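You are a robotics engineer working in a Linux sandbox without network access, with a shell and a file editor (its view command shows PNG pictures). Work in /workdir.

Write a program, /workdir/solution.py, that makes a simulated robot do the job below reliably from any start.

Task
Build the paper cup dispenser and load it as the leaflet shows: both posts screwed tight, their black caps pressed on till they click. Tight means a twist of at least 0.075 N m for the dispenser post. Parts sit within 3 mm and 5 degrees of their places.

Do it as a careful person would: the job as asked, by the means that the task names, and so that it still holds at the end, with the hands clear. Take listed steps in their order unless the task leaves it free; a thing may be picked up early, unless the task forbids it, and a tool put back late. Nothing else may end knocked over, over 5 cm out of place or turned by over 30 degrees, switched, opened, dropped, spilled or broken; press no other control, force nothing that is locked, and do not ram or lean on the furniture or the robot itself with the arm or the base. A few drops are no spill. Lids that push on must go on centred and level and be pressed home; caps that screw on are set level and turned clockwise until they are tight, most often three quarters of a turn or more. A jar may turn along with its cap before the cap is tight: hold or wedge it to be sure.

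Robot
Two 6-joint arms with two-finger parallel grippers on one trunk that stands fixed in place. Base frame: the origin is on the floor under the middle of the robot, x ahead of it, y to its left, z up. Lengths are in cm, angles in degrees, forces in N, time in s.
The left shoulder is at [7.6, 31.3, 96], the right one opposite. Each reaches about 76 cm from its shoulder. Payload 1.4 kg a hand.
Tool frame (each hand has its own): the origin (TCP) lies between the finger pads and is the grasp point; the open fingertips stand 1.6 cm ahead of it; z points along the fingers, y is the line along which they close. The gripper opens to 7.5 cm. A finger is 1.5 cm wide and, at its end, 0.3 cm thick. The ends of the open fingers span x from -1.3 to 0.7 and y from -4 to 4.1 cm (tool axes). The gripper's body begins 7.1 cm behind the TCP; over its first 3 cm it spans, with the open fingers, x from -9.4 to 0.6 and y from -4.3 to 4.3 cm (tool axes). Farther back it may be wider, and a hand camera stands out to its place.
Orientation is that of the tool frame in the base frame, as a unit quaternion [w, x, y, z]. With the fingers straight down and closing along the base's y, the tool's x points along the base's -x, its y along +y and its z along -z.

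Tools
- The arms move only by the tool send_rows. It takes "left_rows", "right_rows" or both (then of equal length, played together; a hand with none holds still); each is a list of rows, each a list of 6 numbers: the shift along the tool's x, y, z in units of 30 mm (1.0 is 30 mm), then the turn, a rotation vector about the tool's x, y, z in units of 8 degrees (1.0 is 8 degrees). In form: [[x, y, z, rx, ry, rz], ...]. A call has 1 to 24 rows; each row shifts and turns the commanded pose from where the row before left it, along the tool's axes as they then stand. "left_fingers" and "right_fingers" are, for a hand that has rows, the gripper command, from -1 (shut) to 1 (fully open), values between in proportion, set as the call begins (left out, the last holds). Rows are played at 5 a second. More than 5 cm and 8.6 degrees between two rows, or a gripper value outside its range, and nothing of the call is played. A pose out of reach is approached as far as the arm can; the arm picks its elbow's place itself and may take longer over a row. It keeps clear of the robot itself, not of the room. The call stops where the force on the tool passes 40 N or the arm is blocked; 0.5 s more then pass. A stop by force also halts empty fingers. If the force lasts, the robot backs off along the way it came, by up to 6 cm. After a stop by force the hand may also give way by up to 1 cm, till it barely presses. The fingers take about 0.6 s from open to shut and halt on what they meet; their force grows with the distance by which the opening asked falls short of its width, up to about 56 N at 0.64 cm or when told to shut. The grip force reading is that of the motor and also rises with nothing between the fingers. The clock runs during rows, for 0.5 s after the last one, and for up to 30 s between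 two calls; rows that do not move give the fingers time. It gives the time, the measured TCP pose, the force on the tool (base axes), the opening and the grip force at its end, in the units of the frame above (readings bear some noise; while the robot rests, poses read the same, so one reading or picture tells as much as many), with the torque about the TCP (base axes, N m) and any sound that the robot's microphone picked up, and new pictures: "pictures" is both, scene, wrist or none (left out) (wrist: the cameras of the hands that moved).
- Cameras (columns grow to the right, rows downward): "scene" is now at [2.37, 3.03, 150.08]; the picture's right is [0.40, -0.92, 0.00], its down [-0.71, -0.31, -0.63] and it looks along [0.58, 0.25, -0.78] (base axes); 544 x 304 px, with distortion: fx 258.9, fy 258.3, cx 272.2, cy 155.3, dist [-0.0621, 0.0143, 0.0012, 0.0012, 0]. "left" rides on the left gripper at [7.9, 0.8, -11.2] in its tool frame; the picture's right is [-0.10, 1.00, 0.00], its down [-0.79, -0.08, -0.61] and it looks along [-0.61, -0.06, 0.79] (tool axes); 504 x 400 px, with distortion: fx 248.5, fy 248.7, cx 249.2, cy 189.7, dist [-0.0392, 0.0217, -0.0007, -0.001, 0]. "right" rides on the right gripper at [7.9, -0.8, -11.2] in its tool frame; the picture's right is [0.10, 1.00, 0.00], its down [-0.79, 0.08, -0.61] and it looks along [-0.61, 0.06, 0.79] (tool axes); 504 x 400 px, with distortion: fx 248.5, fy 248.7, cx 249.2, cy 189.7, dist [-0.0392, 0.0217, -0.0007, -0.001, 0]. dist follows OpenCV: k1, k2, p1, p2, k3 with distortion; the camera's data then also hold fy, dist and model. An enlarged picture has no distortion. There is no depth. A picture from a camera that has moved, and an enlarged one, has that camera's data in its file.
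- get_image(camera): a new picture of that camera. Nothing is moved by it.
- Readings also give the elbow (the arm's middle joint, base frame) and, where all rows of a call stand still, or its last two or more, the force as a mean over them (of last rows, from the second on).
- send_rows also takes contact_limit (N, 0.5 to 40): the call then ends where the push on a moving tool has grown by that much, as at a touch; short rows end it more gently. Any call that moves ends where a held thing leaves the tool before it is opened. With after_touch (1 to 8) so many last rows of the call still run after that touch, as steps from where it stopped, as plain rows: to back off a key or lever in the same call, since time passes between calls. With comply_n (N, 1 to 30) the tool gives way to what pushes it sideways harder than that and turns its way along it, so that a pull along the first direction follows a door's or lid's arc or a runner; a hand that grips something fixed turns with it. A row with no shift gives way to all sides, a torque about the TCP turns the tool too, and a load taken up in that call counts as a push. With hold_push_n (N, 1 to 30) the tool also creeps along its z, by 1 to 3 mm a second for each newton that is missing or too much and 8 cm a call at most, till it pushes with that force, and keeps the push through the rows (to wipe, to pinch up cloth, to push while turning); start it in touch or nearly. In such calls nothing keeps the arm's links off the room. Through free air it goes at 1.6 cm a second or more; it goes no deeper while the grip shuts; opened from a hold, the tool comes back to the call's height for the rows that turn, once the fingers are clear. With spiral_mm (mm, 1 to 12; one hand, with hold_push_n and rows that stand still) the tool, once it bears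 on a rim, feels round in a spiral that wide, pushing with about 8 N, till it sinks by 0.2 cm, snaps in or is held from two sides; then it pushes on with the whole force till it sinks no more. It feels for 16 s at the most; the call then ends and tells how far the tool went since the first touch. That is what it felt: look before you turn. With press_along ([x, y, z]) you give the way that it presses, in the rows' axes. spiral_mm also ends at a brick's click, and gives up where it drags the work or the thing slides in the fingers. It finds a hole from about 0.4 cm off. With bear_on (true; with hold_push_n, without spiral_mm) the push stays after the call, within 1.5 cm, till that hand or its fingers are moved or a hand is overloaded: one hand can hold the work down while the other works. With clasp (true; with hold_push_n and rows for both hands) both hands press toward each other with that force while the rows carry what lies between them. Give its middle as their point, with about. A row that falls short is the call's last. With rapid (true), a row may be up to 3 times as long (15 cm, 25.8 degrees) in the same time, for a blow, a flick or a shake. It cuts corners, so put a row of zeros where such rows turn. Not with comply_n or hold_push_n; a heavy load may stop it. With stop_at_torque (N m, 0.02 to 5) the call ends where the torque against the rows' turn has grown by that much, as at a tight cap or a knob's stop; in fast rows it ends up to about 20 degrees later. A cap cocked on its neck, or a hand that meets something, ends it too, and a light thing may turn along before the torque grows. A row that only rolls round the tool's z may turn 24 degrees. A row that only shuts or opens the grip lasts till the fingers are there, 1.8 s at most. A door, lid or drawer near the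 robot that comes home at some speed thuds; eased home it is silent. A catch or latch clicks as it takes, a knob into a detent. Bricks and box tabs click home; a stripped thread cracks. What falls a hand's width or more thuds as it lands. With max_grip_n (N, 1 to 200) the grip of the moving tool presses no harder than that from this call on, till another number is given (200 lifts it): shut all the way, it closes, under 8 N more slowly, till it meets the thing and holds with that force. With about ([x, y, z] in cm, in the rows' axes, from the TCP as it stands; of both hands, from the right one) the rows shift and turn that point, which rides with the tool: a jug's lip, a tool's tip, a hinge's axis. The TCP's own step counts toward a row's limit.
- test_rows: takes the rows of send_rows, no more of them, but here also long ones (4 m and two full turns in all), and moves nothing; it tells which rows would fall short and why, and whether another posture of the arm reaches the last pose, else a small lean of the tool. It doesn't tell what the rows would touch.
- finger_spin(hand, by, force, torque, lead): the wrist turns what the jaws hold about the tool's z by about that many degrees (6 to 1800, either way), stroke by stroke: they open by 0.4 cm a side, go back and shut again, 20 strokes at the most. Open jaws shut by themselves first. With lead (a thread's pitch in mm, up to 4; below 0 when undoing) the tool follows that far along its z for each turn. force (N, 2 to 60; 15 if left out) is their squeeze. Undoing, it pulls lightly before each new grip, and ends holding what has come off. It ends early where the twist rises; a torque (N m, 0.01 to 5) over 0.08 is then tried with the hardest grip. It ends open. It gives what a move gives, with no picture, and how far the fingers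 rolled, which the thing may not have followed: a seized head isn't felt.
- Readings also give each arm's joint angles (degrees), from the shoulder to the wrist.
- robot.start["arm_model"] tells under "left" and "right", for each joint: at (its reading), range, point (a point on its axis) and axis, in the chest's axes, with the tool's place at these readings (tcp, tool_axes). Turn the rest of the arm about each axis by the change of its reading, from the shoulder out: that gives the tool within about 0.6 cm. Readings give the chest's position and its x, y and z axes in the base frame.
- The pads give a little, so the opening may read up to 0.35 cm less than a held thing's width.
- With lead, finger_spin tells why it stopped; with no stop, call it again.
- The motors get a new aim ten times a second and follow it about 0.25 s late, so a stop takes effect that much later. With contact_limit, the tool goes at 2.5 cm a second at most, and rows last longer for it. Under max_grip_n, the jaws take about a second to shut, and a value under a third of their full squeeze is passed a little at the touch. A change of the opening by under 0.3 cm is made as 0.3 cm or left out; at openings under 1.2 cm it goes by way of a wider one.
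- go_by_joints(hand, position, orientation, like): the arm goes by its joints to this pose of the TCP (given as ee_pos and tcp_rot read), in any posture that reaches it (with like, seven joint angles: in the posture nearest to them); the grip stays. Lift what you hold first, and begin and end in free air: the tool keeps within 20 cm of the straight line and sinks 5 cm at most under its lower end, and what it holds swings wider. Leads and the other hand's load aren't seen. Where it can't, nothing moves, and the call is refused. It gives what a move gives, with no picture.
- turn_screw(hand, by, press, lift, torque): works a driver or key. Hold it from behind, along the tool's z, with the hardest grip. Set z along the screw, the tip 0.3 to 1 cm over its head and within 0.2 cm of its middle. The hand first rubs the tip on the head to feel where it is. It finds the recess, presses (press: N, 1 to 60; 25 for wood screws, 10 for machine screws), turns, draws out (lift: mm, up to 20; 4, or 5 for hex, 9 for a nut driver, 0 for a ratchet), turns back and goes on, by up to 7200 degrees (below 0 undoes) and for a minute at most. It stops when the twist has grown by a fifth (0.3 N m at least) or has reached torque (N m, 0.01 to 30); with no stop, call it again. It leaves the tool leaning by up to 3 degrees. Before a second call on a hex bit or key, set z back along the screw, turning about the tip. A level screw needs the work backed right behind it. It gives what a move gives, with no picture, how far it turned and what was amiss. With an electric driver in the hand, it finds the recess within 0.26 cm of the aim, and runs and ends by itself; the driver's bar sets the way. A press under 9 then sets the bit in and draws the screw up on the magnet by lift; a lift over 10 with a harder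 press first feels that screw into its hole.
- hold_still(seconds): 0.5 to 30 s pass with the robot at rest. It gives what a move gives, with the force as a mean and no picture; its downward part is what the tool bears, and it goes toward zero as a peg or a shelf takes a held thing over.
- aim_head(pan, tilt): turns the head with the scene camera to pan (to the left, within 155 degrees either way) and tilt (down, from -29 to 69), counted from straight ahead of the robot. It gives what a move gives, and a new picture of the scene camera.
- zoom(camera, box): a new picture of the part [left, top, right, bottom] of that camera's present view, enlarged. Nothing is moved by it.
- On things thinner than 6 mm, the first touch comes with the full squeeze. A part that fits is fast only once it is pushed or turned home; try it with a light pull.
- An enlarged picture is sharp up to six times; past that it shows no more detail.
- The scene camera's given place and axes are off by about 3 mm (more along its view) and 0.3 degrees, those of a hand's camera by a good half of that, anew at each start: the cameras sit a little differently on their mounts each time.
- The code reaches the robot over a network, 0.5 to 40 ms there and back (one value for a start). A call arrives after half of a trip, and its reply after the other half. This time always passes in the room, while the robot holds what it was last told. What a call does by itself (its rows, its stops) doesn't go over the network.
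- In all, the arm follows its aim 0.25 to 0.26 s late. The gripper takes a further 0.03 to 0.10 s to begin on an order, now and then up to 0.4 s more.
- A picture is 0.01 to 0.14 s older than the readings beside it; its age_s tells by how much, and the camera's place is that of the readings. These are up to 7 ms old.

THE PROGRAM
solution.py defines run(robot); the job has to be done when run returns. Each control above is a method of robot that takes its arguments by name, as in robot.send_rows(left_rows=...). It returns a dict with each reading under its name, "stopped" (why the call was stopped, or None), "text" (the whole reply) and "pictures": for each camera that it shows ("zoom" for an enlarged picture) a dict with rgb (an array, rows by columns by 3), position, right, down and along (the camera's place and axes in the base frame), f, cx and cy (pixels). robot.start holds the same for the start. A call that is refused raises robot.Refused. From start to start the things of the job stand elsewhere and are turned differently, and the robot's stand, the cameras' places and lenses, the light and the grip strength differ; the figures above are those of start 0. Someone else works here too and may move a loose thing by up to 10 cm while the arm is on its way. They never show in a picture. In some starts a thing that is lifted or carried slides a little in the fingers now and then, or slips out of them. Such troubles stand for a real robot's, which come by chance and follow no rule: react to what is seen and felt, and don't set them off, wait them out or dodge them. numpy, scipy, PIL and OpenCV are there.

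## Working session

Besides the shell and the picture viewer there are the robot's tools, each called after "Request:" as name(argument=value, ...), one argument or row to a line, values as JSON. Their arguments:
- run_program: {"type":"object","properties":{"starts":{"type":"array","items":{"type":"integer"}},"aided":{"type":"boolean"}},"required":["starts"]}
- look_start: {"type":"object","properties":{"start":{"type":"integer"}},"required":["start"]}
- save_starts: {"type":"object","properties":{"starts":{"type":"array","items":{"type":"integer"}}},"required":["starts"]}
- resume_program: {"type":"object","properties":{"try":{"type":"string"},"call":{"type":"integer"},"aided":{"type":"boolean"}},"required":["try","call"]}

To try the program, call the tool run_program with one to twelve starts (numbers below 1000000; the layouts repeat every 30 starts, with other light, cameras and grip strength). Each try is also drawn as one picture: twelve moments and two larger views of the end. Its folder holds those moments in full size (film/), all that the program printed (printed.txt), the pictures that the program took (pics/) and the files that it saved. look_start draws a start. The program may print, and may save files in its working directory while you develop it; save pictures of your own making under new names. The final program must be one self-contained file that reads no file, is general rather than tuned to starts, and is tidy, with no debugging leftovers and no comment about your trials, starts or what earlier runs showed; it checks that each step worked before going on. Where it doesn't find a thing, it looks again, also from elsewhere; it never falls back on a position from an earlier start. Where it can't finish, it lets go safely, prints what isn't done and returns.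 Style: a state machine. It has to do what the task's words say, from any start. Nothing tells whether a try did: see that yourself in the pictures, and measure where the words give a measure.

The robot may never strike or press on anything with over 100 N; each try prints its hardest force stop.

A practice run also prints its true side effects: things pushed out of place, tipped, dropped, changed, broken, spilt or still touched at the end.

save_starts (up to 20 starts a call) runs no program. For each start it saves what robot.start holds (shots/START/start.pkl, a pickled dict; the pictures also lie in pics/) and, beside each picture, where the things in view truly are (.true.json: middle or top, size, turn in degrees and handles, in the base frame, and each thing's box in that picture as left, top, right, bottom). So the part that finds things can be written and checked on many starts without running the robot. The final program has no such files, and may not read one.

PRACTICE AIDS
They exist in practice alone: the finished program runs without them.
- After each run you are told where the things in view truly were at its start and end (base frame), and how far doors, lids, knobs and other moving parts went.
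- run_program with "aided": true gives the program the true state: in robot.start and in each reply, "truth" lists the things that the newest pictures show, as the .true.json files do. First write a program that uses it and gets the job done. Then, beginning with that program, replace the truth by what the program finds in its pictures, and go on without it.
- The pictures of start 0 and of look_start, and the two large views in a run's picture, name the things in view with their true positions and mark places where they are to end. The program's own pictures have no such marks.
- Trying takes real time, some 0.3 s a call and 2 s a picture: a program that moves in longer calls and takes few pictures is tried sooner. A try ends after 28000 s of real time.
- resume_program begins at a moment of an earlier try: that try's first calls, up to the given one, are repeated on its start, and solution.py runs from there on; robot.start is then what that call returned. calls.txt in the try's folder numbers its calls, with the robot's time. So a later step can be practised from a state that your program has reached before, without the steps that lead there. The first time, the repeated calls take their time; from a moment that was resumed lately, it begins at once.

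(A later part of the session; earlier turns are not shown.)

```bash
cd /workdir; cat src/60_bench.py src/30_fit.py
```

```text
# ---------------------------------------------------------------- keeping track of the things

CAMERAS = ('scene', 'left', 'right')
OVERVIEW = np.array([(x, y, z) for x, z, half in ((22, 73, 54), (80, 73, 56), (66, 93, 50))
                     for y in (-half, 0, half)], float)
SEEN, PLAIN = 0.26, 0.35  # the least support for a thing's edges if it is there, and if it is there beyond doubt


class Setback(Exception):
    """Something didn't work out, and things have to be found anew."""


class Bench:
    """Knows where the things are, and keeps that knowledge up to date by looking."""

    def __init__(self, link):
        self.link, self.belief = link, link.belief
        self.parts = [Part(kind, pose(rotation=turn_z(90))) for kind in KINDS for _ in range(kind.count)]
        self.foot, self.front = self.of(FOOT)[0], None
        self.phantoms = []  # sightings that a closer look didn't bear out

    def of(self, kind):
        return [part for part in self.parts if part.kind is kind]

    @property
    def things(self):
        """The things whose places are known."""
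        return [part for part in self.parts if part.located and (part.parent is not self.foot or self.foot.located)]

    @property
    def missing(self):
        return [part for part in self.parts if not part.located and part.kind not in (LEAFLET, BOARD)]

    def besides(self, part):
        return [thing for thing in self.things if not thing.rides_on(part)]

    def place(self, part, where, parent, root):
        """Takes a part to be at a pose, with a spread given as the square root of a covariance."""
        part.put(where, parent)
        part.located, part.score = True, 0
        self.belief.reset(part, root @ root.T)

    def pictures(self, *views):
        return [self.link.picture(*view) for view in views]

    def panorama(self, camera):
        return self.link.panorama(camera, OVERVIEW, 3 if camera == 'scene' else 2)

    def correct(self, pictures, expected=()):
        """Corrects all poses by some pictures, unless a thing that they should show isn't there."""
        fit = self.belief.fit(pictures, self.things)
        for part in expected:
            support, count = fit.match(part)
            if count > 15 and support < 0.8 * SEEN:
                fit.undo()
                part.located = False
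                raise Setback('the %s is not where it was' % part.name)
        self.belief.accept(fit)
        return fit

    def best_of(self, pictures, part, starts, spread):
        """Fits a part from several poses, of which the first is the likeliest, and leaves it at the best."""
        results = []
        for start, search in [(starts[0], False)] + [(start, True) for start in starts]:
            part.put(start, part.parent)
            support, count = Fit(pictures, [part], [part], spread(part), self.things, search).match()
            results.append((support * count / (count + 5) * (1 if start is starts[0] else 0.87), part.local))
        score, part.local = max(results, key=lambda result: result[0])
        return score

    # ------------------------------------------------------------ things on the table

    def survey(self):
        """Looks with all cameras for the things whose places aren't known."""
        wholes = self.pictures(*[(camera,) for camera in CAMERAS])
        panoramas = [self.panorama(camera) for camera in CAMERAS]
        self.complete(wholes[:1], [LEAFLET])
        search = self.complete(panoramas[:1], [BOARD, FOOT])
        if self.things:
            nearest = min(thing.corners()[:, 0].min() for thing in self.things)
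            self.front = self.front or search.scans[0].front_edge(nearest - 1)
            for pictures in (wholes[:1], wholes[1:2], wholes[2:], panoramas):
                self.correct(pictures)
            self.complete(panoramas, KINDS[2:])

    def complete(self, pictures, kinds):
        known = self.things
        search = Search(pictures, known, self.front or BENCH[0][0], self.phantoms)
        for part in self.parts:
            if part.kind in kinds and not part.located:
                sighting = search.find(part.kind)
                if sighting.score > (SURE if part.kind in (LEAFLET, BOARD) else DOUBTFUL):
                    twins = [sighting.part.pose @ turned for turned in part.kind.turns]
                    part.put(min(twins, key=lambda twin: gap(twin, part.pose)[1]) if part is self.foot else twins[0])
                    self.place(part, part.pose, None, rest_spread(part, 0.6))
                    known[:] = self.things
                    self.belief.accept(self.belief.fit(pictures, [part], known))
        return search

    def check(self):
        """Forgets the places of the things that the scene camera no longer sees there."""
        search = Search([self.panorama('scene')], self.things)
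        built = [thing for thing in self.things if thing.rides_on(self.foot)]
        for part in self.things:
            if part is self.foot and len(built) > 1:
                self.check_dispenser(search.pictures, built)
            elif part.parent is None and part.kind is not LEAFLET:
                search.known[:] = self.besides(part)
                search.prepare(part.kind)
                twin = Part(part.kind, part.pose)
                score = search.judge(twin)
                hidden = search.scans[0].colour(part)[1] < 0.5
                if not hidden and (score < 0.5 * part.score or score < 0.1 or norm(twin.middle - part.middle) > 0.8):
                    part.located = False
                part.score = score * (not hidden)

    def check_dispenser(self, pictures, built):
        """Follows the foot and what is built on it where they have been pushed a little, else forgets their place."""
        foot = self.foot
        fit = Fit(pictures, built, [foot], rest_spread(foot, 0.8), self.things)
        seen_at, foot.score = foot.pose, fit.match()[0]
        fit.undo()
        foot.located = foot.score > 1.2 * PLAIN
        if foot.located and differ(foot.pose, seen_at, 0.25, 1):
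            self.place(foot, seen_at, None, rest_spread(foot))
            self.correct(pictures)

    def examine(self, part):
        """Makes sure, in enlarged pictures, that a part is there and which way round it lies."""
        kind, starts = part.kind, [part.pose]
        pictures = self.pictures(*[(camera, part.corners()) for camera in CAMERAS])
        if kind.round and len(kind.sides) == 1:
            starts.append(part.pose @ kind.flip)
        if kind is CAP:
            turned = [pose(rotation=turn_z(yaw)) @ rest for rest in kind.rests for yaw in kind.yaws(rest, 1.2)]
            starts += [shifted(start, part.middle - apply(start, (0, 0, kind.height / 2))) for start in turned]
        needed = SEEN if kind is TUBE or is_among(part, self.phantoms) else PLAIN
        part.located = self.best_of(pictures, part, starts, rest_spread) > needed
        if part.located:
            self.place(part, part.pose, None, rest_spread(part))
            self.correct(pictures)
        else:
            self.phantoms.append(Part(kind, part.pose))

    # ------------------------------------------------------------ things in the hand and on the foot

    def expect_slip(self, part, size=1.0):
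        root = size * slip_spread(part)
        self.belief.loosen(part, root @ root.T)

    def find_in_hand(self, arm, *cameras):
        """Finds how the part sits in the fingers, even after a slide, and tells whether it could."""
        part, tool = arm.held, arm.pose @ pose(FINGERTIP / 2)
        pictures = self.pictures(*[(camera, part.corners()) for camera in (arm.side, *cameras)])
        slides = np.diag((0.8, 0, 0.8, 0, 12, 0))[[0, 2, 4]]
        steps = [np.zeros(6)] + [sign * step for sign in (-1, 1) for step in slides]
        starts = [tool @ twist(step) @ inverse(tool) @ part.pose for step in steps + [2.2 * step for step in steps[1:]]]
        if not part.kind.round:
            pivot = pose(tool[:3, 3], part.pose[:3, :3])
            starts += [pivot @ pose(rotation=turn_z(yaw)) @ inverse(pivot) @ part.pose for yaw in (-24, -12, 12, 24)]
        before = part.local
        found = self.best_of(pictures, part, starts, lambda held: 2 * slip_spread(held)) > 0.7 * SEEN
        if not found:
            part.local = before
        self.place(part, part.pose, arm.hand, slip_spread(part))
        self.correct(pictures)
        return found

    def find_on_foot(self, part, place, cameras):
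        """Looks for a part at its place on the foot and on the way down there, and tells whether it is there."""
        fitting = part.kind.fitting
        heights = [0, 0.4, 0.8, *np.arange(1.4, fitting.rims[0].height - fitting.seat + 0.8, 0.8)]
        starts = [self.foot.pose @ raised(place, height) for height in heights]
        part.put(starts[0], self.foot)
        part.located = False
        pictures = self.pictures(*[(camera, part.corners((-1, heights[-1] + part.kind.height))) for camera in cameras])
        self.correct(pictures)
        part.located = self.best_of(pictures, part, starts, seat_spread) > 0.8 * SEEN
        if part.located:
            self.place(part, part.pose, self.foot, seat_spread(part))
            self.correct(pictures)
        return part.located


def slip_spread(part):
    tool = part.parent.pose
    return spread_of(part, tool[:3, :3], apply(tool, FINGERTIP / 2), (0.15, 0.07, 0.15, 1.5, 2.2, 1.5))


def seat_spread(part):
    return spread_of(part, np.eye(3), part.position, (0.1, 0.1, 0.2, 2.5, 2.5, 1))
# ---------------------------------------------------------------- fitting shapes to pictures

# Brightness and two hues, which bear less noise.
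CHANNELS = np.float32([[0.58, -1.8, -1.0], [0.58, 1.8, -1.0], [0.58, 0, 2.0]])
GREENNESS = np.linalg.inv(CHANNELS) @ np.float32([-0.75, 1, -0.25])
GLASS_GREENNESS = 8.5


class Picture:
    """An undistorted picture and the body of the camera that took it."""

    def __init__(self, data, camera, blockers=()):
        self.rgb, self.f, self.centre = data['rgb'], data['f'], vec(data['cx'], data['cy']) - 0.5
        self.camera, self.blockers = camera, list(blockers)
        self.size = vec(self.rgb.shape[1], self.rgb.shape[0])
        level = max(float(np.percentile(self.rgb[::4, ::4], 75)), 40.0)
        self.smooth = cv2.GaussianBlur(np.sqrt((self.rgb.astype(np.float32) + 6) / level) * 100 @ CHANNELS, (0, 0), 0.9)
        self.noise = 0.15 + float(np.median(norm(np.diff(self.smooth[::5], axis=1), axis=2)))

    def project(self, points):
        local = apply(inverse(self.camera.pose), points)
        return local[..., :2] / np.maximum(local[..., 2:], 0.5) * self.f + self.centre

    def ray(self, pixels):
        flat = (np.asarray(pixels, float) - self.centre) / self.f
        return np.concatenate([flat, np.ones_like(flat[..., :1])], -1) @ self.camera.pose[:3, :3].T

    def inside(self, pixels, border=3):
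        return ((pixels > border) & (pixels < self.size - 1 - border)).all(-1)

    def sample(self, image, pixels):
        pixels = pixels.astype(np.float32)
        return cv2.remap(image, pixels[..., 0], pixels[..., 1], cv2.INTER_LINEAR, borderMode=cv2.BORDER_REPLICATE)


class Outline:
    """The edge points of one body that one picture should show."""

    def __init__(self, picture, body, others=(), pitch=7.0, screened=True):
        self.picture, self.body = picture, body
        place, camera = body.pose, picture.camera.pose
        eye = camera[:3, 3]
        middle = apply(place, (body.shape[0].low + body.shape[0].high) / 2)
        spacing = np.clip(pitch * norm(middle - eye) / picture.f, 0.08, 1.5)
        curves = [c for solid in body.shape for c in solid.edges(apply(inverse(place), eye), spacing)]
        points = apply(place, np.vstack([c[0] for c in curves]))
        tangents = np.vstack([c[1] for c in curves]) @ place[:3, :3].T
        keep = np.flatnonzero(picture.inside(picture.project(points)) & ((points - eye) @ camera[:3, 2] > 2))
        keep = keep[~body.hides(points[keep], eye, -0.03)]
        for other in others:
            if other is not body:
                keep = keep[~other.hides(points[keep], eye, -0.03)]
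        for other in picture.blockers if screened else ():
            keep = keep[~other.hides(points[keep], eye, 0.25)]
        if isinstance(body.shape[0], Slab) and abs(unit(middle - eye) @ place[:3, 2]) < 0.3:
            patches = picture.project(points[keep]) // (0.75 * pitch) @ (1, 4096)
            keep = keep[np.unique(patches, return_index=True)[1]]  # seen edge on, edges that fall together count once
        self.points, tangents = points[keep], tangents[keep]
        self.pixels = picture.project(self.points)
        along = picture.project(self.points + 0.01 * tangents / norm(tangents, axis=1)[:, None]) - self.pixels
        self.along = along / np.maximum(norm(along, axis=1), 1e-9)[:, None]
        self.across = self.along[:, ::-1] * (1, -1)
        local = apply(inverse(camera), self.points)
        self.scale = picture.f / local[:, 2]
        pull = np.c_[self.across, -(self.across * local[:, :2]).sum(1) / local[:, 2]]
        self.pull = (pull * self.scale[:, None]) @ camera[:3, :3].T

    def __len__(self):
        return len(self.points)

    def jacobian(self, body):
        """Pixels that each point moves across its edge for a step of the body, in the body's axes."""
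        sign = int(self.body.rides_on(body)) - int(self.picture.camera.rides_on(body))
        place = body.pose
        moment = np.radians(np.cross(self.points - place[:3, 3], self.pull))
        return sign * np.c_[self.pull @ place[:3, :3], moment @ place[:3, :3]]

    def crossings(self, reach):
        """The pixels at whole steps across each point."""
        return self.pixels[:, None] + np.arange(-reach, reach + 1)[:, None] * self.across[:, None]

    def strips(self, reach, shifts):
        """The colours at those pixels, for each of some shifts along the edge."""
        pixels = self.crossings(reach)
        return np.array([self.picture.sample(self.picture.smooth, pixels + k * self.along[:, None]) for k in shifts])

    def contrast(self, reach):
        """Edge strength at whole pixel steps across each point."""
        strips = self.strips(reach + 1, (-2.5, 0, 2.5))
        mean = strips.mean(0)
        slope = norm(mean[:, 2:] - mean[:, :-2], axis=2) / 2
        return np.maximum(slope - norm(strips[2] - strips[0], axis=2)[:, 1:-1] / 8, 0) / self.picture.noise

    def tinting(self, reach):
        """The same for glass, which draws the colours behind it toward its own green."""
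        green = self.strips(reach + 5, (-5, -2.5, 0, 2.5, 5)).mean(0) @ GREENNESS - GLASS_GREENNESS
        fine, coarse = np.abs(ndimage.gaussian_filter1d(green, 1)), np.abs(ndimage.uniform_filter1d(green, 3))
        lasting = np.clip((coarse[:, 8:-2] - coarse[:, 2:-8]) / 0.8, 0, 1)
        return 7.5 * np.maximum(fine[:, 6:-4] - fine[:, 4:-6], 0) * lasting

    def candidates(self, reach, count):
        """Offsets and weights of the strongest edges across each point."""
        slope = self.tinting(reach) if self.body.shape[0].clear else self.contrast(reach)
        slope = slope * self.picture.inside(self.crossings(reach), 1)
        left, mid, right = slope[:, :-2], slope[:, 1:-1], slope[:, 2:]
        peaks = np.where((mid > left) & (mid >= right), mid, 0)
        best = np.argsort(-peaks, axis=1)[:, :count]
        left, mid, right, peaks = (np.take_along_axis(a, best, 1) for a in (left, mid, right, peaks))
        fine = np.clip(0.5 * (right - left) / np.maximum(2 * mid - left - right, 1e-6), -0.5, 0.5)
        peaks = np.maximum(peaks - 0.7, 0)
        return best + 1 - reach + fine, peaks / (peaks + 2.0)


def coarse_search(jacobian, start, offsets, weights, reach):
    """Looks, by sampling, for the step that puts most points on edges."""
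    rng = np.random.default_rng(0)
    thin = slice(None, None, 1 + len(jacobian) // 500)
    jacobian, offsets, weights = jacobian[thin], offsets[thin], weights[thin]
    _, effect, ways = np.linalg.svd(jacobian, full_matrices=False)
    ways = ways[:max(1, (effect > 0.6 * math.sqrt(len(jacobian))).sum())]
    jacobian, start = (jacobian @ ways.T).astype(np.float32), ways @ start
    steps = np.arange(-reach, reach + 1)
    rows = np.arange(len(jacobian)) * len(steps)
    seeds, spread, blur = -start[None], 1.15, max(reach / 9, 1.5)
    for count, kept in ((4000, 24), (2400, 12), (1500, 6), (1200, 1)):
        table = (weights[..., None] * np.exp(-0.5 * ((steps - offsets[..., None]) / blur) ** 2)).max(1)
        table = table - 0.5 * table.mean(1, keepdims=True)
        table[:, [0, -1]] = 0
        trials = seeds[np.arange(count) % len(seeds)] + spread * rng.standard_normal((count, len(start)))
        trials[:len(seeds)] = seeds
        moves = np.clip(np.rint(trials.astype(np.float32) @ jacobian.T).astype(int) + reach, 0, 2 * reach)
        score = table.ravel()[moves + rows].mean(1) - 0.002 * ((trials + start) ** 2).sum(1)
        seeds = trials[np.argsort(-score)[:kept]]
        spread, blur = spread * 0.36, max(blur * 0.62, 1.2)
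    return seeds[0] @ ways


class Fit:
    """Moves the loose bodies until the edges of the parts lie on the edges in the pictures.

    root is a square root of the covariance of the loose bodies' poses, each in its own axes.
    """

    def __init__(self, pictures, parts, loose, root, others=(), search=True):
        self.pictures, self.parts, self.others = pictures, parts, list(parts) + [o for o in others if o not in parts]
        self.loose, self.root = loose, root
        self.priors = [body.local.copy() for body in loose]
        self.state = np.zeros(root.shape[1])
        self.covariance = np.eye(len(self.state))
        self.outlines, self.support = [], np.zeros(0)
        for reach in ([None] if search else []) + [9, 5]:
            self.improve(reach)

    def improve(self, reach):
        outlines = [Outline(picture, part, self.others) for picture in self.pictures for part in self.parts]
        self.outlines = outlines = [o for o in outlines if len(o) > 3]
        if not outlines:
            return
        jacobian = np.vstack([np.hstack([o.jacobian(body) for body in self.loose]) for o in outlines]) @ self.root
        search = reach is None
        if search:
            reach = int(np.clip(2.8 * np.percentile(norm(jacobian, axis=1), 85), 9, 110))
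        found = [o.candidates(reach, 3 + reach // 9) for o in outlines]
        offsets, weights = np.vstack([f[0] for f in found]), np.vstack([f[1] for f in found])
        scale = np.concatenate([o.scale for o in outlines])
        step = coarse_search(jacobian, self.state, offsets, weights, reach) if search else 0 * self.state
        floor = 0.6 + 0.012 * scale
        for width in np.geomspace(max(reach / 22, 2.5) if reach > 5 else 1.2, 0.5, 9):
            spread = np.hypot(floor, width)
            miss = offsets - (jacobian @ step)[:, None]
            share = weights * np.exp(-0.5 * (miss / spread[:, None]) ** 2)
            self.support = share.max(1)
            share /= share.sum(1, keepdims=True) + 0.12
            trust = share.sum(1) / spread ** 2 * 0.4
            normal = (jacobian.T * trust) @ jacobian + np.eye(len(step))
            push = jacobian.T @ ((share * miss).sum(1) / spread ** 2 * 0.4) - self.state - step
            step = step + np.linalg.solve(normal, push)
        self.state, self.covariance = self.state + step, np.linalg.inv(normal)
        for body, prior, change in zip(self.loose, self.priors, (self.root @ self.state).reshape(-1, 6)):
            body.local = prior @ twist(change)

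    def match(self, body=None):
        """Mean support, from 0 to 1, that the pictures give to a part's edges, and how many points show."""
        if not self.outlines:
            return 0.0, 0
        mine = np.concatenate([np.full(len(o), body in (None, o.body)) for o in self.outlines])
        return (float(self.support[mine].mean()) if mine.any() else 0.0), int(mine.sum())

    def undo(self):
        for body, prior in zip(self.loose, self.priors):
            body.local = prior


class Belief:
    """A Kalman filter over the poses of all bodies: hands, cameras and parts."""
    JITTER = vec(0.008, 0.008, 0.008, 0.03, 0.03, 0.03)

    def __init__(self):
        self.slots, self.covariance = {}, np.zeros((0, 0))

    def reset(self, body, spread):
        """Forgets what was known of a body. spread is a covariance or a list of standard deviations."""
        if body not in self.slots:
            self.slots[body] = slice(len(self.covariance), len(self.covariance) + len(spread))
            self.covariance = np.pad(self.covariance, (0, len(spread)))
        self.scale(body, np.zeros(len(spread)))
        self.loosen(body, spread)

    def scale(self, body, factors):
        self.covariance[self.slots[body]] *= factors[:, None]
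        self.covariance[:, self.slots[body]] *= factors

    def loosen(self, body, spread):
        slot = self.slots[body]
        self.covariance[slot, slot] += np.diag(np.square(spread)) if np.ndim(spread) == 1 else spread

    def mapping(self, bodies):
        out = np.zeros((len(bodies), 6, len(self.covariance)))
        for rows, body in zip(out, bodies):
            rows[:, self.slots[body]] = body.basis()
        return out.reshape(6 * len(bodies), -1)

    def fit(self, pictures, parts, others=(), search=True):
        """Fits parts to pictures. The result counts only once it is accepted."""
        seen = list(parts) + [picture.camera for picture in pictures]
        loose = [body for body in self.slots if any(s.rides_on(body) for s in seen)]
        mapping = self.mapping(loose)
        jitter = np.diag(np.tile(self.JITTER, len(loose)) ** 2)
        variances, ways = np.linalg.eigh(mapping @ self.covariance @ mapping.T + jitter)
        fit = Fit(pictures, parts, loose, ways * np.sqrt(variances), others, search)
        fit.gain = self.covariance @ mapping.T @ ways / np.sqrt(variances)
        return fit

    def accept(self, fit):
        fit.undo()
        change = fit.gain @ fit.state
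        self.covariance = self.covariance - fit.gain @ (np.eye(len(fit.state)) - fit.covariance) @ fit.gain.T
        for body, slot in self.slots.items():
            body.correct(change[slot])
```

```bash
cd /workdir; cat src/45_arm.py src/25_parts.py
```

```text
# ---------------------------------------------------------------- the arms

FULL_OPENING = 7.5
ARM_GAP = 3.0  # the robot refuses to bring its arms closer
JOINT_SIGN = {'left': vec(-1, 1, 1, 1, 1, 1), 'right': vec(1, 1, 1, 1, -1, -1)}
FRICTION = vec(0.19, 0.62, 0.35, 0.2, 0.3, 0.3)  # degrees by which a moving joint trails its aim
SCATTER = vec(0.035, 0.14, 0.25, 0.09, 0.11, 0.13)
REVERSAL = vec(1.1, 1.7, 1.3, 0.8, 1.1, 1.3)  # how many times its friction a joint takes up when it turns back
STIFFNESS = np.radians(vec(80, 75, 75, 10, 10, 10))  # N m for a degree
CLOSE = vec(0.04, 0.04, 0.25, 0.9, 0.9, 0.9)  # slack in place and in turn, along and about the base's axes
LEVER = np.radians(vec(42, 45, 35, 24, 17, 10))  # how far a degree of each joint moves the hand
CAMERA_MOUNT = {side: pose((7.9, 0.8 * sign, -11.27), turn_y(-37.6) @ turn_x(3.45 * sign) @ turn_z(90 + 4.45 * sign))
                for side, sign in (('left', 1), ('right', -1))}


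# Sections of a finger, as z, least x and thickness.
FINGER = np.array([(1.6, 0, 0.17), (-1.2, -2.8, 0.66), (-4.5, -8.3, 2.0), (-6.3, -9, 2.6), (-7.3, -9, 2.3)])


def finger_shape(sign):
    sections = [[(x, sign * y, z) for x in (back, 0.7) for y in (0, thickness)] for z, back, thickness in FINGER]
    return [Hull(sections[0] + sections[1]), Hull(sum(sections[1:], []))]


def finger_balls():
    balls = []
    for z in (1.6, 1.1, 0.6, 0, -0.6, -1.2, -1.9, -2.7, -3.6, -4.5, -5.4, -6.3):
        back, thickness = (np.interp(-z, -FINGER[:, 0], FINGER[:, k]) for k in (1, 2))
        count = 2 + int((0.7 - back) / (0.7 if z > -2 else 1.0))
        balls += [(x, y, z, 0) for x in np.linspace(back, 0.7, count) for y in (0, thickness)]
    return np.array(balls)


def hand_balls(sign):
    """Spheres, with some margin, round the palm, the gripper's motor, the camera and its bar."""
    palm = [(x, y, -7.2, 0.85) for x in np.linspace(-8.9, 0.2, 9) for y in np.linspace(-3.8, 3.8, 8)]
    rim = [(x, y, z, r) for x, y, z, r in np.add(palm, (0, 0, -1.1, 0)) if abs(y) > 3.7 or abs(x + 4.35) > 4.5]
    motor = [(-4.4, 0, z, 3.4) for z in np.arange(-10.5, -21, -2)]
    bar = [(x, sign * 0.06 * (x + 4.4), -12.3, 0.85) for x in np.arange(-1, 8, 0.9)]
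    return np.array(palm + rim + motor + bar + [(8.9, sign * y, -12.1, 1.8) for y in (0.2, 1.4)])


def limb_balls(side, q):
    """Spheres round the wrist, the motor that stands out from it, and the forearm."""
    _, points, axes = linkage(side, q)
    elbow, wrist, cross = points[:, 2], points[:, 3], points[:, 4]
    balls = [(cross + out * axes[:, 4] + share * (wrist - cross), radius)
             for out, share, radius in ((5.2, 0, 3.5), (8, 0, 3.7), (8, 0.35, 3.7), (4.5, 0.55, 4), (0, 0.5, 4.5))]
    balls += [(wrist + share * (elbow - wrist), 5.5) for share in np.linspace(0, 1, 6)]
    return np.stack([np.c_[middle, np.full(len(q), radius)] for middle, radius in balls], 1)


FINGER_BALLS = finger_balls()


class Arm:
    """One arm. Poses given to it and read from it are true ones, as far as they are known."""

    def __init__(self, link, side):
        self.link, self.side = link, side
        self.hand = Hand(side, link.belief)
        self.camera = Body(side + ' camera', CAMERA_MOUNT[side].copy(), parent=self.hand)
        link.belief.reset(self.camera, (0.15, 0.15, 0.2, 0.2, 0.2, 0.2))
        self.fingers = [Body('finger', pose(), finger_shape(sign), self.hand) for sign in (-1, 1)]
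        self.hand_balls = hand_balls(JOINT_SIGN[side][4])
        self.body = Body(side + ' arm', pose())
        self.aim, self.lead, self.bias = None, np.zeros(6), np.zeros(6)
        self.held, self.fell_short = None, False

    @property
    def pose(self):
        return self.hand.local

    @property
    def q(self):
        return self.hand.q

    def take_readings(self, reply):
        self.opening = reply[self.side + '_gripper_width']
        q = (vec(*reply[self.side + '_joint angles'])[[0, 1, 3, 4, 5, 6]] - (0, 0, 0, 0, 90, 0)) * JOINT_SIGN[self.side]
        tool, points, axes = linkage(self.side, q)
        shifts = tool[:3, :3] @ screws(tool, points, axes)[:3]
        miss = reply[self.side + '_ee_pos'] - tool[:3, 3]
        self.hand.follow(q + shifts.T @ np.linalg.solve(shifts @ shifts.T + 0.01 * np.eye(3), miss))
        if self.aim is None:
            self.forget_aim()
        for finger, sign in zip(self.fingers, (-1, 1)):
            finger.local = pose((0, sign * self.opening / 2, 0))
        self.body.shape, self.space = self.shape_at(self.pose), self.space_at(self.pose)

    def shape_at(self, tool, margin=0.0):
        """The rough shape of the arm with its hand at some pose."""
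        balls = self.balls(joints_for(self.side, tool[None]), self.opening)[0]
        large, small = balls[balls[:, 3] > 1], np.maximum(balls[balls[:, 3] <= 1][::3], (-np.inf,) * 3 + (0.9,))
        return [Balls(group + (0, 0, 0, margin)) for group in (large, small)]

    def space_at(self, tool):
        """The space that the other arm has to keep out of while this hand is at some pose."""
        return Body(self.body.name, pose(), self.shape_at(tool, ARM_GAP))

    def balls(self, q, opening, load=None):
        """Spheres round the arm and its load at each of some postures."""
        finger = FINGER_BALLS + (0, opening / 2, 0, 0)
        local = [finger, finger * (1, -1, 1, 1), self.hand_balls]
        if load is not None:
            local.append(np.c_[load, np.full(len(load), 0.1)])
        local, tool = np.vstack(local), forward(self.side, q)
        middles = local[:, :3] @ tool[:, :3, :3].transpose(0, 2, 1) + tool[:, None, :3, 3]
        radii = np.broadcast_to(local[:, 3:], middles.shape[:2] + (1,))
        return np.concatenate([np.concatenate([middles, radii], -1), limb_balls(self.side, q)], 1)

    def command(self, aims, opening=None, wait=0, **options):
        """Sends the motors' aim through a list of joint angles, after some rows of waiting for the fingers."""
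        rows, last = [], forward(self.side, self.aim)
        for goal in forward(self.side, np.array(aims)):
            count = math.ceil(max(np.divide(gap(last, goal), (4.9, 8.4)).max(), 1e-6))
            for target in [blend(last, goal, (k + 1) / count) for k in range(count)]:
                rows.append((untwist(inverse(last) @ target) / (3, 3, 3, 8, 8, 8)).round(6).tolist())
                last = target
        self.aim = aims[-1]
        rows = [[0, 0, 0, 0, 0, 0.02 * (-1) ** k] for k in range(wait)] + rows
        if opening is not None:
            options[self.side + '_fingers'] = float(np.clip(2 * opening / FULL_OPENING - 1, -1, 1))
        for first in range(0, len(rows), 24):
            reply = self.link.call('send_rows', **{self.side + '_rows': rows[first:first + 24]}, **options)
            self.fell_short = any('out of reach' in key for key in reply)
            if reply['stopped']:
                self.forget_aim()
                break
            if self.fell_short:
                self.aim = self.q + self.bias + self.lead
                break
        return reply

    def forget_aim(self):
        self.aim, self.lead = self.q, np.zeros(6)

    def run(self, path, free=True, **options):
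        """Moves through a list of joint angles, leading each joint by its friction."""
        before, aims = self.q, []
        for q in path:
            moving = np.abs(q - before) > 0.03
            self.lead = np.where(moving, np.sign(q - before) * FRICTION, self.lead)
            aims.append(q + self.bias + self.lead)
            before = q
        reply = self.command(aims, **options)
        if free and not reply['stopped'] and not self.fell_short:
            miss = path[-1] - self.q
            self.bias = self.bias + miss - 0.4 * np.clip(miss, -0.6, 0.6)
            drift = self.bias - 0.75 * np.clip(self.bias, -0.8, 0.8)
            self.aim, self.bias = self.aim - drift, self.bias - drift
        return reply

    def line(self, target, step=3.5, turn_step=7.5, **options):
        """Moves the hand straight to a pose."""
        count = math.ceil(max(np.divide(gap(self.pose, target), (step, turn_step)).max(), 1e-6))
        return self.run([self.hand.joints(blend(self.pose, target, (k + 1) / count)) for k in range(count)], **options)

    def best_nudge(self, target, point, slack):
        """The joint steps that promise most, given that every joint that moves adds some scatter."""
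        _, points, axes = linkage(self.side, self.q)
        here = apply(self.pose, point)
        effect = np.c_[np.radians(np.cross(axes, here - points)), axes].T / slack[:, None]
        miss = np.r_[apply(target, point) - here, rotvec(target[:3, :3] @ self.pose[:3, :3].T)] / slack
        best, least = None, miss @ miss
        for chosen in itertools.product((False, True), repeat=6):
            if any(chosen):
                columns = effect[:, list(chosen)]
                steps = np.linalg.solve(columns.T @ columns + 0.3 * np.eye(sum(chosen)), columns.T @ miss)
                cost = norm(miss - columns @ steps) ** 2 + norm(columns * SCATTER[list(chosen)]) ** 2
                if cost < least:
                    best, least = np.zeros(6), cost
                    best[list(chosen)] = steps
        return best, norm(miss)

    def nudge(self, steps):
        moving = steps != 0
        reverse = moving & (np.sign(steps) != np.sign(self.lead))
        self.lead = np.where(moving, np.sign(steps) * FRICTION, self.lead)
        change = min(0.85, 2.5 / np.abs(steps).max()) * steps + reverse * self.lead * REVERSAL
        self.command([self.aim + change * share for share in (0.7, 1)])

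    def settle(self, target, point=(0, 0, 0), slack=CLOSE, tries=8):
        """Nudges the joints until a point of the hand is within some slack of where the target has it."""
        for _ in range(tries):
            steps, miss = self.best_nudge(target, point, slack)
            if steps is None or miss < 1:
                return True
            self.nudge(steps)
            if self.fell_short:
                break
            bias = np.clip(self.aim - self.q - self.lead, self.bias - 0.2, self.bias + 0.2)
            self.bias = np.where(steps != 0, bias, self.bias)
        return False

    def owed(self, point):
        """How far the aim lies under the hand, friction apart. It grows where the hand is held up."""
        here, aimed = forward(self.side, np.array([self.q, self.aim - self.bias - self.lead]))
        return (apply(here, point) - apply(aimed, point))[2]

    def feed(self, target, point, slack=None, push=0.8):
        """Sinks with a point over its target and tells whether it got there. With a slack, it steers on the way."""
        for _ in range(40):
            height, owed = -self.miss(target, point)[2], max(self.owed(point), 0)
            if height < 0.06 or owed > push:
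                break
            steps = None
            if slack is not None:
                steps, _ = self.best_nudge(raised(target, height - 0.25), point, slack * (1.5, 1.5, 0.3, 1, 1, 1))
            if steps is None:
                stride = min(0.8, height + 0.1, push + 0.4 - owed)
                path = [self.hand.joints(raised(target, height - owed - share * stride)) for share in (0.5, 1)]
                self.run(path, free=False)
            else:
                self.nudge(steps)
            if self.fell_short:
                break
        return height < 0.06

    def flex(self, force, point):
        """How far the aim has to lead the joints for a point of the hand to push with some force."""
        _, points, axes = linkage(self.side, self.q)
        return np.cross(axes, (apply(self.pose, point) - points) / 100) @ force / STIFFNESS

    def wiggle(self, point, force, twist_too=0.0):
        """Pushes a point of the hand sideways, round and round and ever harder, so that a part finds its hole."""
        share = np.linspace(0.15, 1, 22)
        upright = self.pose[2, :3]
        spin = np.r_[np.radians(np.cross(point, upright)), upright]
        turning = np.linalg.solve(screws(*linkage(self.side, self.q)), spin)
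        aims = [self.aim + s * (self.flex(force * heading(50 * k), point) + twist_too * math.sin(1.3 * k) * turning)
                for k, s in enumerate(share)]
        return self.command(aims + [self.aim])

    def press(self, point, force):
        """Pushes straight down with a point of the hand and eases off again."""
        lead = self.flex(-force * UP, point)
        return self.command([self.aim + share * lead for share in (0.2, 0.4, 0.6, 0.8, 0.95, 1, 0.99, 1, 0.6, 0.3, 0)])

    def follow(self, q, room):
        """Moves along a route, the more slowly the less room there is."""
        q = np.vstack([joints_for(self.side, self.pose), q])
        strides = norm(np.diff(q, axis=0) * LEVER, axis=1)
        left = np.cumsum(strides[::-1])[::-1]
        pace = np.minimum(np.clip(1 + 1.6 * ndimage.minimum_filter1d(room, 3), 1, 4.5), 1.2 + 0.6 * left)
        time = np.r_[0, np.cumsum(np.maximum(strides / pace, np.abs(np.diff(q, axis=0)).max(1) / 7.5))]
        moments = np.linspace(0, time[-1], math.ceil(time[-1] + 1e-6) + 1)[1:]
        tools = forward(self.side, np.stack([np.interp(moments, time, joint) for joint in q.T], 1))
        return self.run([self.hand.joints(tool) for tool in tools])

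    def miss(self, target, point=(0, 0, 0)):
        return apply(target, point) - apply(self.pose, point)

    def open(self, width, **options):
        return self.command([self.aim], opening=width, **options)

    def grip(self, force):
        self.open(0, max_grip_n=force)

    @property
    def load(self):
        """Points on the part in hand, in the tool's axes."""
        return None if self.held is None else apply(self.held.local, self.held.kind.skin)


class Link:
    """The robot, with the newest readings handed on to the arms."""

    def __init__(self, robot):
        self.robot, self.belief, self.sounds = robot, Belief(), ''
        self.arms = {side: Arm(self, side) for side in ARM_BASE}
        self.hand_on(robot.start)
        self.lenses = {**robot.start['pictures'], **self.call('aim_head', pan=0, tilt=56)['pictures']}
        self.head = Body('scene camera', camera_pose(self.lenses['scene']))
        self.belief.reset(self.head, (0.3, 0.3, 0.45, 0.3, 0.3, 0.3))

    def call(self, name, **arguments):
        reply = getattr(self.robot, name)(**arguments)
        self.hand_on(reply)
        self.sounds += str(reply.get('heard', ''))
        return reply

    def hand_on(self, reply):
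        if 'left_ee_pos' in reply:
            for arm in self.arms.values():
                arm.take_readings(reply)

    def camera(self, name):
        return self.head if name == 'scene' else self.arms[name].camera

    def blockers(self, name):
        hands = [body for arm in self.arms.values() for body in [arm.hand] + arm.fingers]
        return hands + [arm.body for side, arm in self.arms.items() if side != name]

    def frame(self, name, points, border):
        """The middle and the size of the part of a camera's view that holds some points, and the whole view's size."""
        lens = self.lenses[name]
        full = vec(*lens['rgb'].shape[1::-1])
        if points is None:
            return full / 2, full, full
        local = apply(inverse(self.camera(name).pose), points)
        flat = local[:, :2] / np.maximum(local[:, 2:], 2)
        square = np.minimum((flat ** 2).sum(1, keepdims=True), 2)
        stretch = 1 + lens['dist'][0] * square + lens['dist'][1] * square ** 2
        pixels = flat * stretch * lens['f'] + (lens['cx'], lens['cy'])
        pixels = np.clip(pixels, 0, full)
        margin = border * lens['f'] / max(local[:, 2].mean(), 2)
        return (pixels.min(0) + pixels.max(0)) / 2, np.ptp(pixels, axis=0) + 2 * margin, full

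    def zoom(self, name, middle, size, full):
        middle = np.clip(middle, size / 2, full - size / 2)
        window = np.r_[middle - size / 2, middle + size / 2].tolist()
        return self.call('zoom', camera=name, box=window)['pictures']['zoom']

    def picture(self, name, points=None):
        """A picture from a camera: the whole view, or enlarged to some points."""
        middle, span, full = self.frame(name, points, 1.0)
        data = self.zoom(name, middle, full * np.clip((span / full).max(), 1 / 6, 1), full)
        return Picture(data, self.camera(name), self.blockers(name))

    def panorama(self, name, points, columns):
        """A sharp picture of some points, put together from enlarged ones."""
        middle, span, full = self.frame(name, points, 0)
        counts = vec(columns, math.ceil(columns * span[1] / span[0] - 0.1))
        pitch = span / counts
        places = itertools.product(*[np.arange(count) - (count - 1) / 2 for count in counts])
        tiles = [self.zoom(name, middle + place * pitch, np.minimum(pitch + 14, full), full) for place in places]
        return Picture(stitched(tiles), self.camera(name), self.blockers(name))


def stitched(tiles):
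    """One picture from some that share their camera's place and axes."""
    f = max(tile['f'] for tile in tiles)
    starts = [-vec(tile['cx'], tile['cy']) * f / tile['f'] for tile in tiles]
    ends = [start + vec(*tile['rgb'].shape[1::-1]) * f / tile['f'] for start, tile in zip(starts, tiles)]
    low = np.min(starts, 0)
    size, total = (np.max(ends, 0) - low).astype(int), 0
    for start, tile in zip(starts, tiles):
        scale = f / tile['f']
        fades = [np.minimum(np.bartlett(count) * count / 40, 1) for count in tile['rgb'].shape[:2]]
        weight = 1e-3 + np.outer(*fades) ** 2
        layers = np.dstack([tile['rgb'] * weight[..., None], weight]).astype(np.float32)
        matrix = np.c_[scale * np.eye(2), start - low + (scale - 1) / 2]
        total = total + cv2.warpAffine(layers, matrix, tuple(size), borderMode=cv2.BORDER_REPLICATE)
    return dict(rgb=np.rint(total[..., :3] / total[..., 3:]).astype(np.uint8), f=f, cx=-low[0], cy=-low[1])


def camera_pose(data):
    u, _, v = np.linalg.svd(np.stack([data['right'], data['down'], data['along']], 1))
    return pose(data['position'], u @ v)
# ---------------------------------------------------------------- the parts
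# Each part has its origin in the middle of its underside as the leaflet has it, and z up.

TABLE = 73.0
POST_SPAN = 5.2
# The points of the tool that take long, short and low things.
PAD, FINGERTIP, NAIL = vec(0, 0, 0), vec(0.15, 0, 0.9), vec(0.15, 0, 1.2)

Grasp = collections.namedtuple('Grasp', 'tool width opening cost')

# Heights of a part's origin over the foot's on its way down: where it meets each rim that may hold it up, where it
# is past all of them and can't fall off, the highest at which the hand may let go, and where it ends.
Fitting = collections.namedtuple('Fitting', 'rims caught released seat')
Rim = collections.namedtuple('Rim', 'height slack level', defaults=(0.04, 0))  # the level of the part that meets it

# Colours as logarithms of brightness, green over red and blue over green, against the table's: mean and spread.
GREEN = ((-0.5, 0.44, -0.28), (0.5, 0.1, 0.08))
CREAM = ((0.25, -0.017, -0.04), (0.35, 0.02, 0.018))
PAPER = ((0.2, -0.015, -0.015), (0.3, 0.03, 0.03))
WHITE = ((0.25, 0.01, 0.0), (0.2, 0.035, 0.03))
CHALK = ((-0.1, 0.05, 0.02), (0.35, 0.025, 0.035))
BLUE = ((-0.8, 0.42, 0.7), (0.5, 0.15, 0.25))
GREY = ((-0.6, 0.08, 0.03), (0.35, 0.08, 0.07))
BLACK = ((-1.35, 0.05, 0.06), (0.5, 0.09, 0.08))
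SHADED_BLACK = ((-2.3, 0.05, 0.04), (0.5, 0.12, 0.12))
STEEL = ((-0.4, 0.1, -0.04), (0.35, 0.12, 0.09))
GLASS = ((-0.2, 0.11, 0.0), (0.35, 0.04, 0.04))
GLASS_ON_GREEN = ((-0.4, 0.3, -0.13), (0.3, 0.07, 0.05))


def grasps(places, tilts, width, opening, point):
    """Grasps at some places on a part, each given as a position, a bearing and a cost."""
    return [Grasp(tool_pose(place, bearing, tilt) @ pose(-point), width, opening, cost + (tilt / 90) ** 2)
            for place, bearing, cost in places for tilt in tilts]


def round_grasps(costs, width, opening, point=PAD, widest=98):
    """Grasps across a round part, given as costs by height, at all tilts up to the widest."""
    places = [((0, 0, z), 0, cost) for z, cost in costs.items()]
    return grasps(places, np.arange(-widest, widest + 1, 7), width, opening, point)


def wall_grasps(radius, z, angles, width, cost):
    """Pinches of a ring's wall, with one finger inside it."""
    places = [(radius * heading(angle) + z * UP, angle + side, cost) for angle in angles for side in (-90, 90)]
    return grasps(places, np.arange(-14, 57, 7), width, width + 1.8, FINGERTIP)


def plate_grasps(bore):
    """Grasps by an ear or by the ring: deep ones for a plate on its supports, shallow ones for one that lies flat."""
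    out = []
    for z, cost in ((0.4, 0), (1.08, 1)):
        out += grasps([((-5, 0, z), 0, cost)], np.arange(-28, 57, 7), 2.6, 4.6, FINGERTIP)
        for tilt in range(-28, 57, 7):  # by the far ear: the more the hand leans over the plate, the less it sees of it
            out += grasps([((5.2, 0, z), 0, cost + 0.3 + max(tilt - 35, 0) / 10)], [tilt], 2.6, 4.6, FINGERTIP)
        out += wall_grasps((bore + 3.6) / 2, z, (70, 90, 110), 3.6 - bore, cost + 0.8)
    return out


def ring_plate(bore, hole):
    ear, ring = 1.3, 3.6
    neck = math.degrees(math.asin(ear / ring))
    half = np.vstack([circle(POST_SPAN, 0, ear, -90, 90, 17), circle(0, 0, ring, neck, 180 - neck, 33)])
    holes = [circle(0, 0, bore, count=72), circle(POST_SPAN, 0, hole), circle(-POST_SPAN, 0, hole)]
    return [Slab(np.vstack([half, -half]), holes, 0, 0.8)]


def stud(x):
    return Lathe([(0, 1.2), (0.3, 1.2), (0.3, 2.22), (0, 2.3)], at=(x, 0))


class Kind:
    """A kind of thing: its shape and colours, the tilts and heights at which it rests, how it is held and fitted."""

    def __init__(self, name, shape, colours, tilts=(0,), lifts=(0,), count=1, flips=False,
                 holds=(), grip=0, fitting=None):
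        self.name, self.shape, self.colours, self.tilts, self.count = name, shape, colours, tilts, count
        self.grasps, self.grip, self.fitting = holds, grip, fitting
        self.round = isinstance(shape[0], Lathe)
        self.height = max(solid.high[2] for solid in shape)
        self.size = norm(shape[0].high - shape[0].low)
        self.step = np.clip(self.size / 30, 0.25, 1.2)  # of the grid on which it is sought
        self.turns = [pose(rotation=turn_z(angle)) for angle in range(0, 360, 10 if self.round else 180)]
        self.sides = [pose()] + ([self.flip] if flips else [])
        self.skin, self.core = skin_and_core(shape)
        self.rests = [raised(self.rest(tilt), lift) for tilt in tilts for lift in lifts]

    @property
    def flip(self):
        return pose((0, 0, self.height), turn_x(180))

    def rest(self, tilt):
        """The pose at which it rests, at some tilt, with its middle over the origin."""
        tilted = pose(rotation=turn_x(tilt)) @ pose((0, 0, -self.height / 2))
        return raised(tilted, -min(apply(tilted, solid.corners)[:, 2].min() for solid in self.shape))

    def yaws(self, rest, step):
        """Turns about the upright that make a rest look different, so far apart that its ends move by a step."""
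        level = abs(rest[2, 2]) > 0.99
        span = 180 if level or (abs(rest[2, 2]) < 0.01 and len(self.sides) > 1) else 360
        count = 1 if level and self.round else int(math.radians(span) * self.size / step)
        return np.linspace(0, span, count, endpoint=False)


LEAFLET = Kind('leaflet', [Slab(rounded_rectangle(42, 30.4, 0.1), [], 0, 0.3)], [PAPER], tilts=(60,))
BOARD = Kind('board', [Slab(rounded_rectangle(22, 27, 0.2), [], 0, 0.8)], [GREEN], count=2)
FOOT = Kind('foot', [Slab(rounded_rectangle(15.2, 9.6, 2), [], 0, 1.2), stud(POST_SPAN), stud(-POST_SPAN)], [CREAM])
POST = Kind('post',
            [Lathe([(0, 0), (0.9, 0), (0.9, 7.2), (0.6, 7.2), (0.6, 16.4), (0.4, 16.4), (0.4, 18.6), (0, 18.6)])],
            [STEEL, GLASS_ON_GREEN, GREEN], tilts=(0, 90), count=2,
            holds=round_grasps({8.6: 0.1, 10.4: 0, 12.2: 0, 13.7: 0.2, 15.2: 0.4}, 1.2, 3.6)
            + round_grasps({8.6: 2, 12.2: 2}, 1.2, 3.6, NAIL, 140), grip=35,
            fitting=Fitting([Rim(2.3)], 1.9, 1.6, 1.2))
BLUE_PLATE = Kind('blue plate', ring_plate(2.65, 0.65), [BLUE], lifts=(0, 0.8), flips=True,
                  holds=plate_grasps(2.65), grip=60, fitting=Fitting([Rim(19.8, 0.08), Rim(17.6)], 17.0, 13.0, 8.4))
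COLLAR = Kind('collar', [Lathe([(2.3, 0), (2.55, 0), (2.55, 0.8), (3.05, 0.8), (3.05, 2.2), (2.8, 2.2), (2.8, 1.2),
                                (2.3, 1.2)])],
              [GREY], tilts=(0, 180),
              holds=round_grasps({1.9: 0}, 6.1, 7.5, FINGERTIP) + wall_grasps(2.9, 2.28, [90], 0.3, 0.5), grip=20,
              fitting=Fitting([Rim(9.2)], 8.8, 8.4, 8.4))
TUBE = Kind('tube', [Glass([(2.52, 0), (2.75, 0), (2.75, 10), (2.52, 10)])],
            [GLASS, GLASS_ON_GREEN], tilts=(0, 74, 90), flips=True,
            holds=round_grasps({5.5: 0.2, 7.0: 0, 8.2: 0, 9.0: 0.3}, 5.5, 7.5), grip=20,
            fitting=Fitting([Rim(10.6)], 10.1, 9.6, 9.6))
WHITE_PLATE = Kind('white plate', ring_plate(2.82, 0.45), [WHITE], lifts=(0, 0.8), flips=True,
                   holds=plate_grasps(2.82), grip=60, fitting=Fitting([Rim(19.8)], 18.6, 17.6, 17.6))
CAP = Kind('cap', [Lathe([(0.42, 0), (0.85, 0), (0.85, 1.64), (0.5, 2), (0, 2), (0, 1.4), (0.42, 1.4)],
                         edges=(0, 1, 2, 3))],
           [BLACK, SHADED_BLACK], tilts=(0, 90, 180), count=2,
           holds=round_grasps({1.35: 0}, 1.7, 3.7, FINGERTIP) + round_grasps({1.0: 0.5}, 1.7, 3.7, NAIL, 154), grip=60,
           fitting=Fitting([Rim(19.8)], 19.2, 18.55, 18.4))
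CUPS = Kind('cups', [Lathe([(0, 0), (1.65, 0), (2.25, 4.3), (2.42, 4.3), (2.42, 11.2), (2.2, 11.2), (1.6, 7), (0, 7)],
                           edges=(1, 3, 4, 5))],
            [CHALK], tilts=(0, 72, 90, 180),
            holds=round_grasps({7.0: 0.6, 8.6: 0.3, 10.0: 0}, 4.84, 7.2)
            + round_grasps({5.6: 1}, 4.84, 7.2, widest=154), grip=12,
            fitting=Fitting([Rim(19.6, 0.2), Rim(15.3, 0.06, 4.3)], 14.6, 14.0, 5.4))
LID = Kind('lid', [Lathe([(0, 0), (2.48, 0), (2.48, 0.7), (2.75, 0.7), (2.75, 1), (0.68, 1.3), (0.68, 1.8),
                          (0.85, 1.8), (0.85, 2.8), (0, 2.8)],
                         edges=(1, 3, 4, 7, 8))],
           [BLUE], tilts=(0, 136, 180),
           holds=round_grasps({2.4: 0}, 1.7, 3.7, FINGERTIP), grip=60, fitting=Fitting([Rim(19.6)], 19.3, 19.05, 18.9))
KINDS = [LEAFLET, BOARD, FOOT, BLUE_PLATE, LID, WHITE_PLATE, CUPS, COLLAR, CAP, TUBE, POST]  # the plainest to see first


class Part(Body):
    """A thing of some kind. Its parent is None on the table, else the hand or the foot that carries it."""

    def __init__(self, kind, local):
        super().__init__(kind.name, local, kind.shape)
        self.kind, self.located, self.score = kind, False, 0

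    @property
    def middle(self):
        return apply(self.pose, (0, 0, self.kind.height / 2))

    @property
    def bottom(self):
        return apply(self.pose, self.shape[0].corners)[:, 2].min()
```

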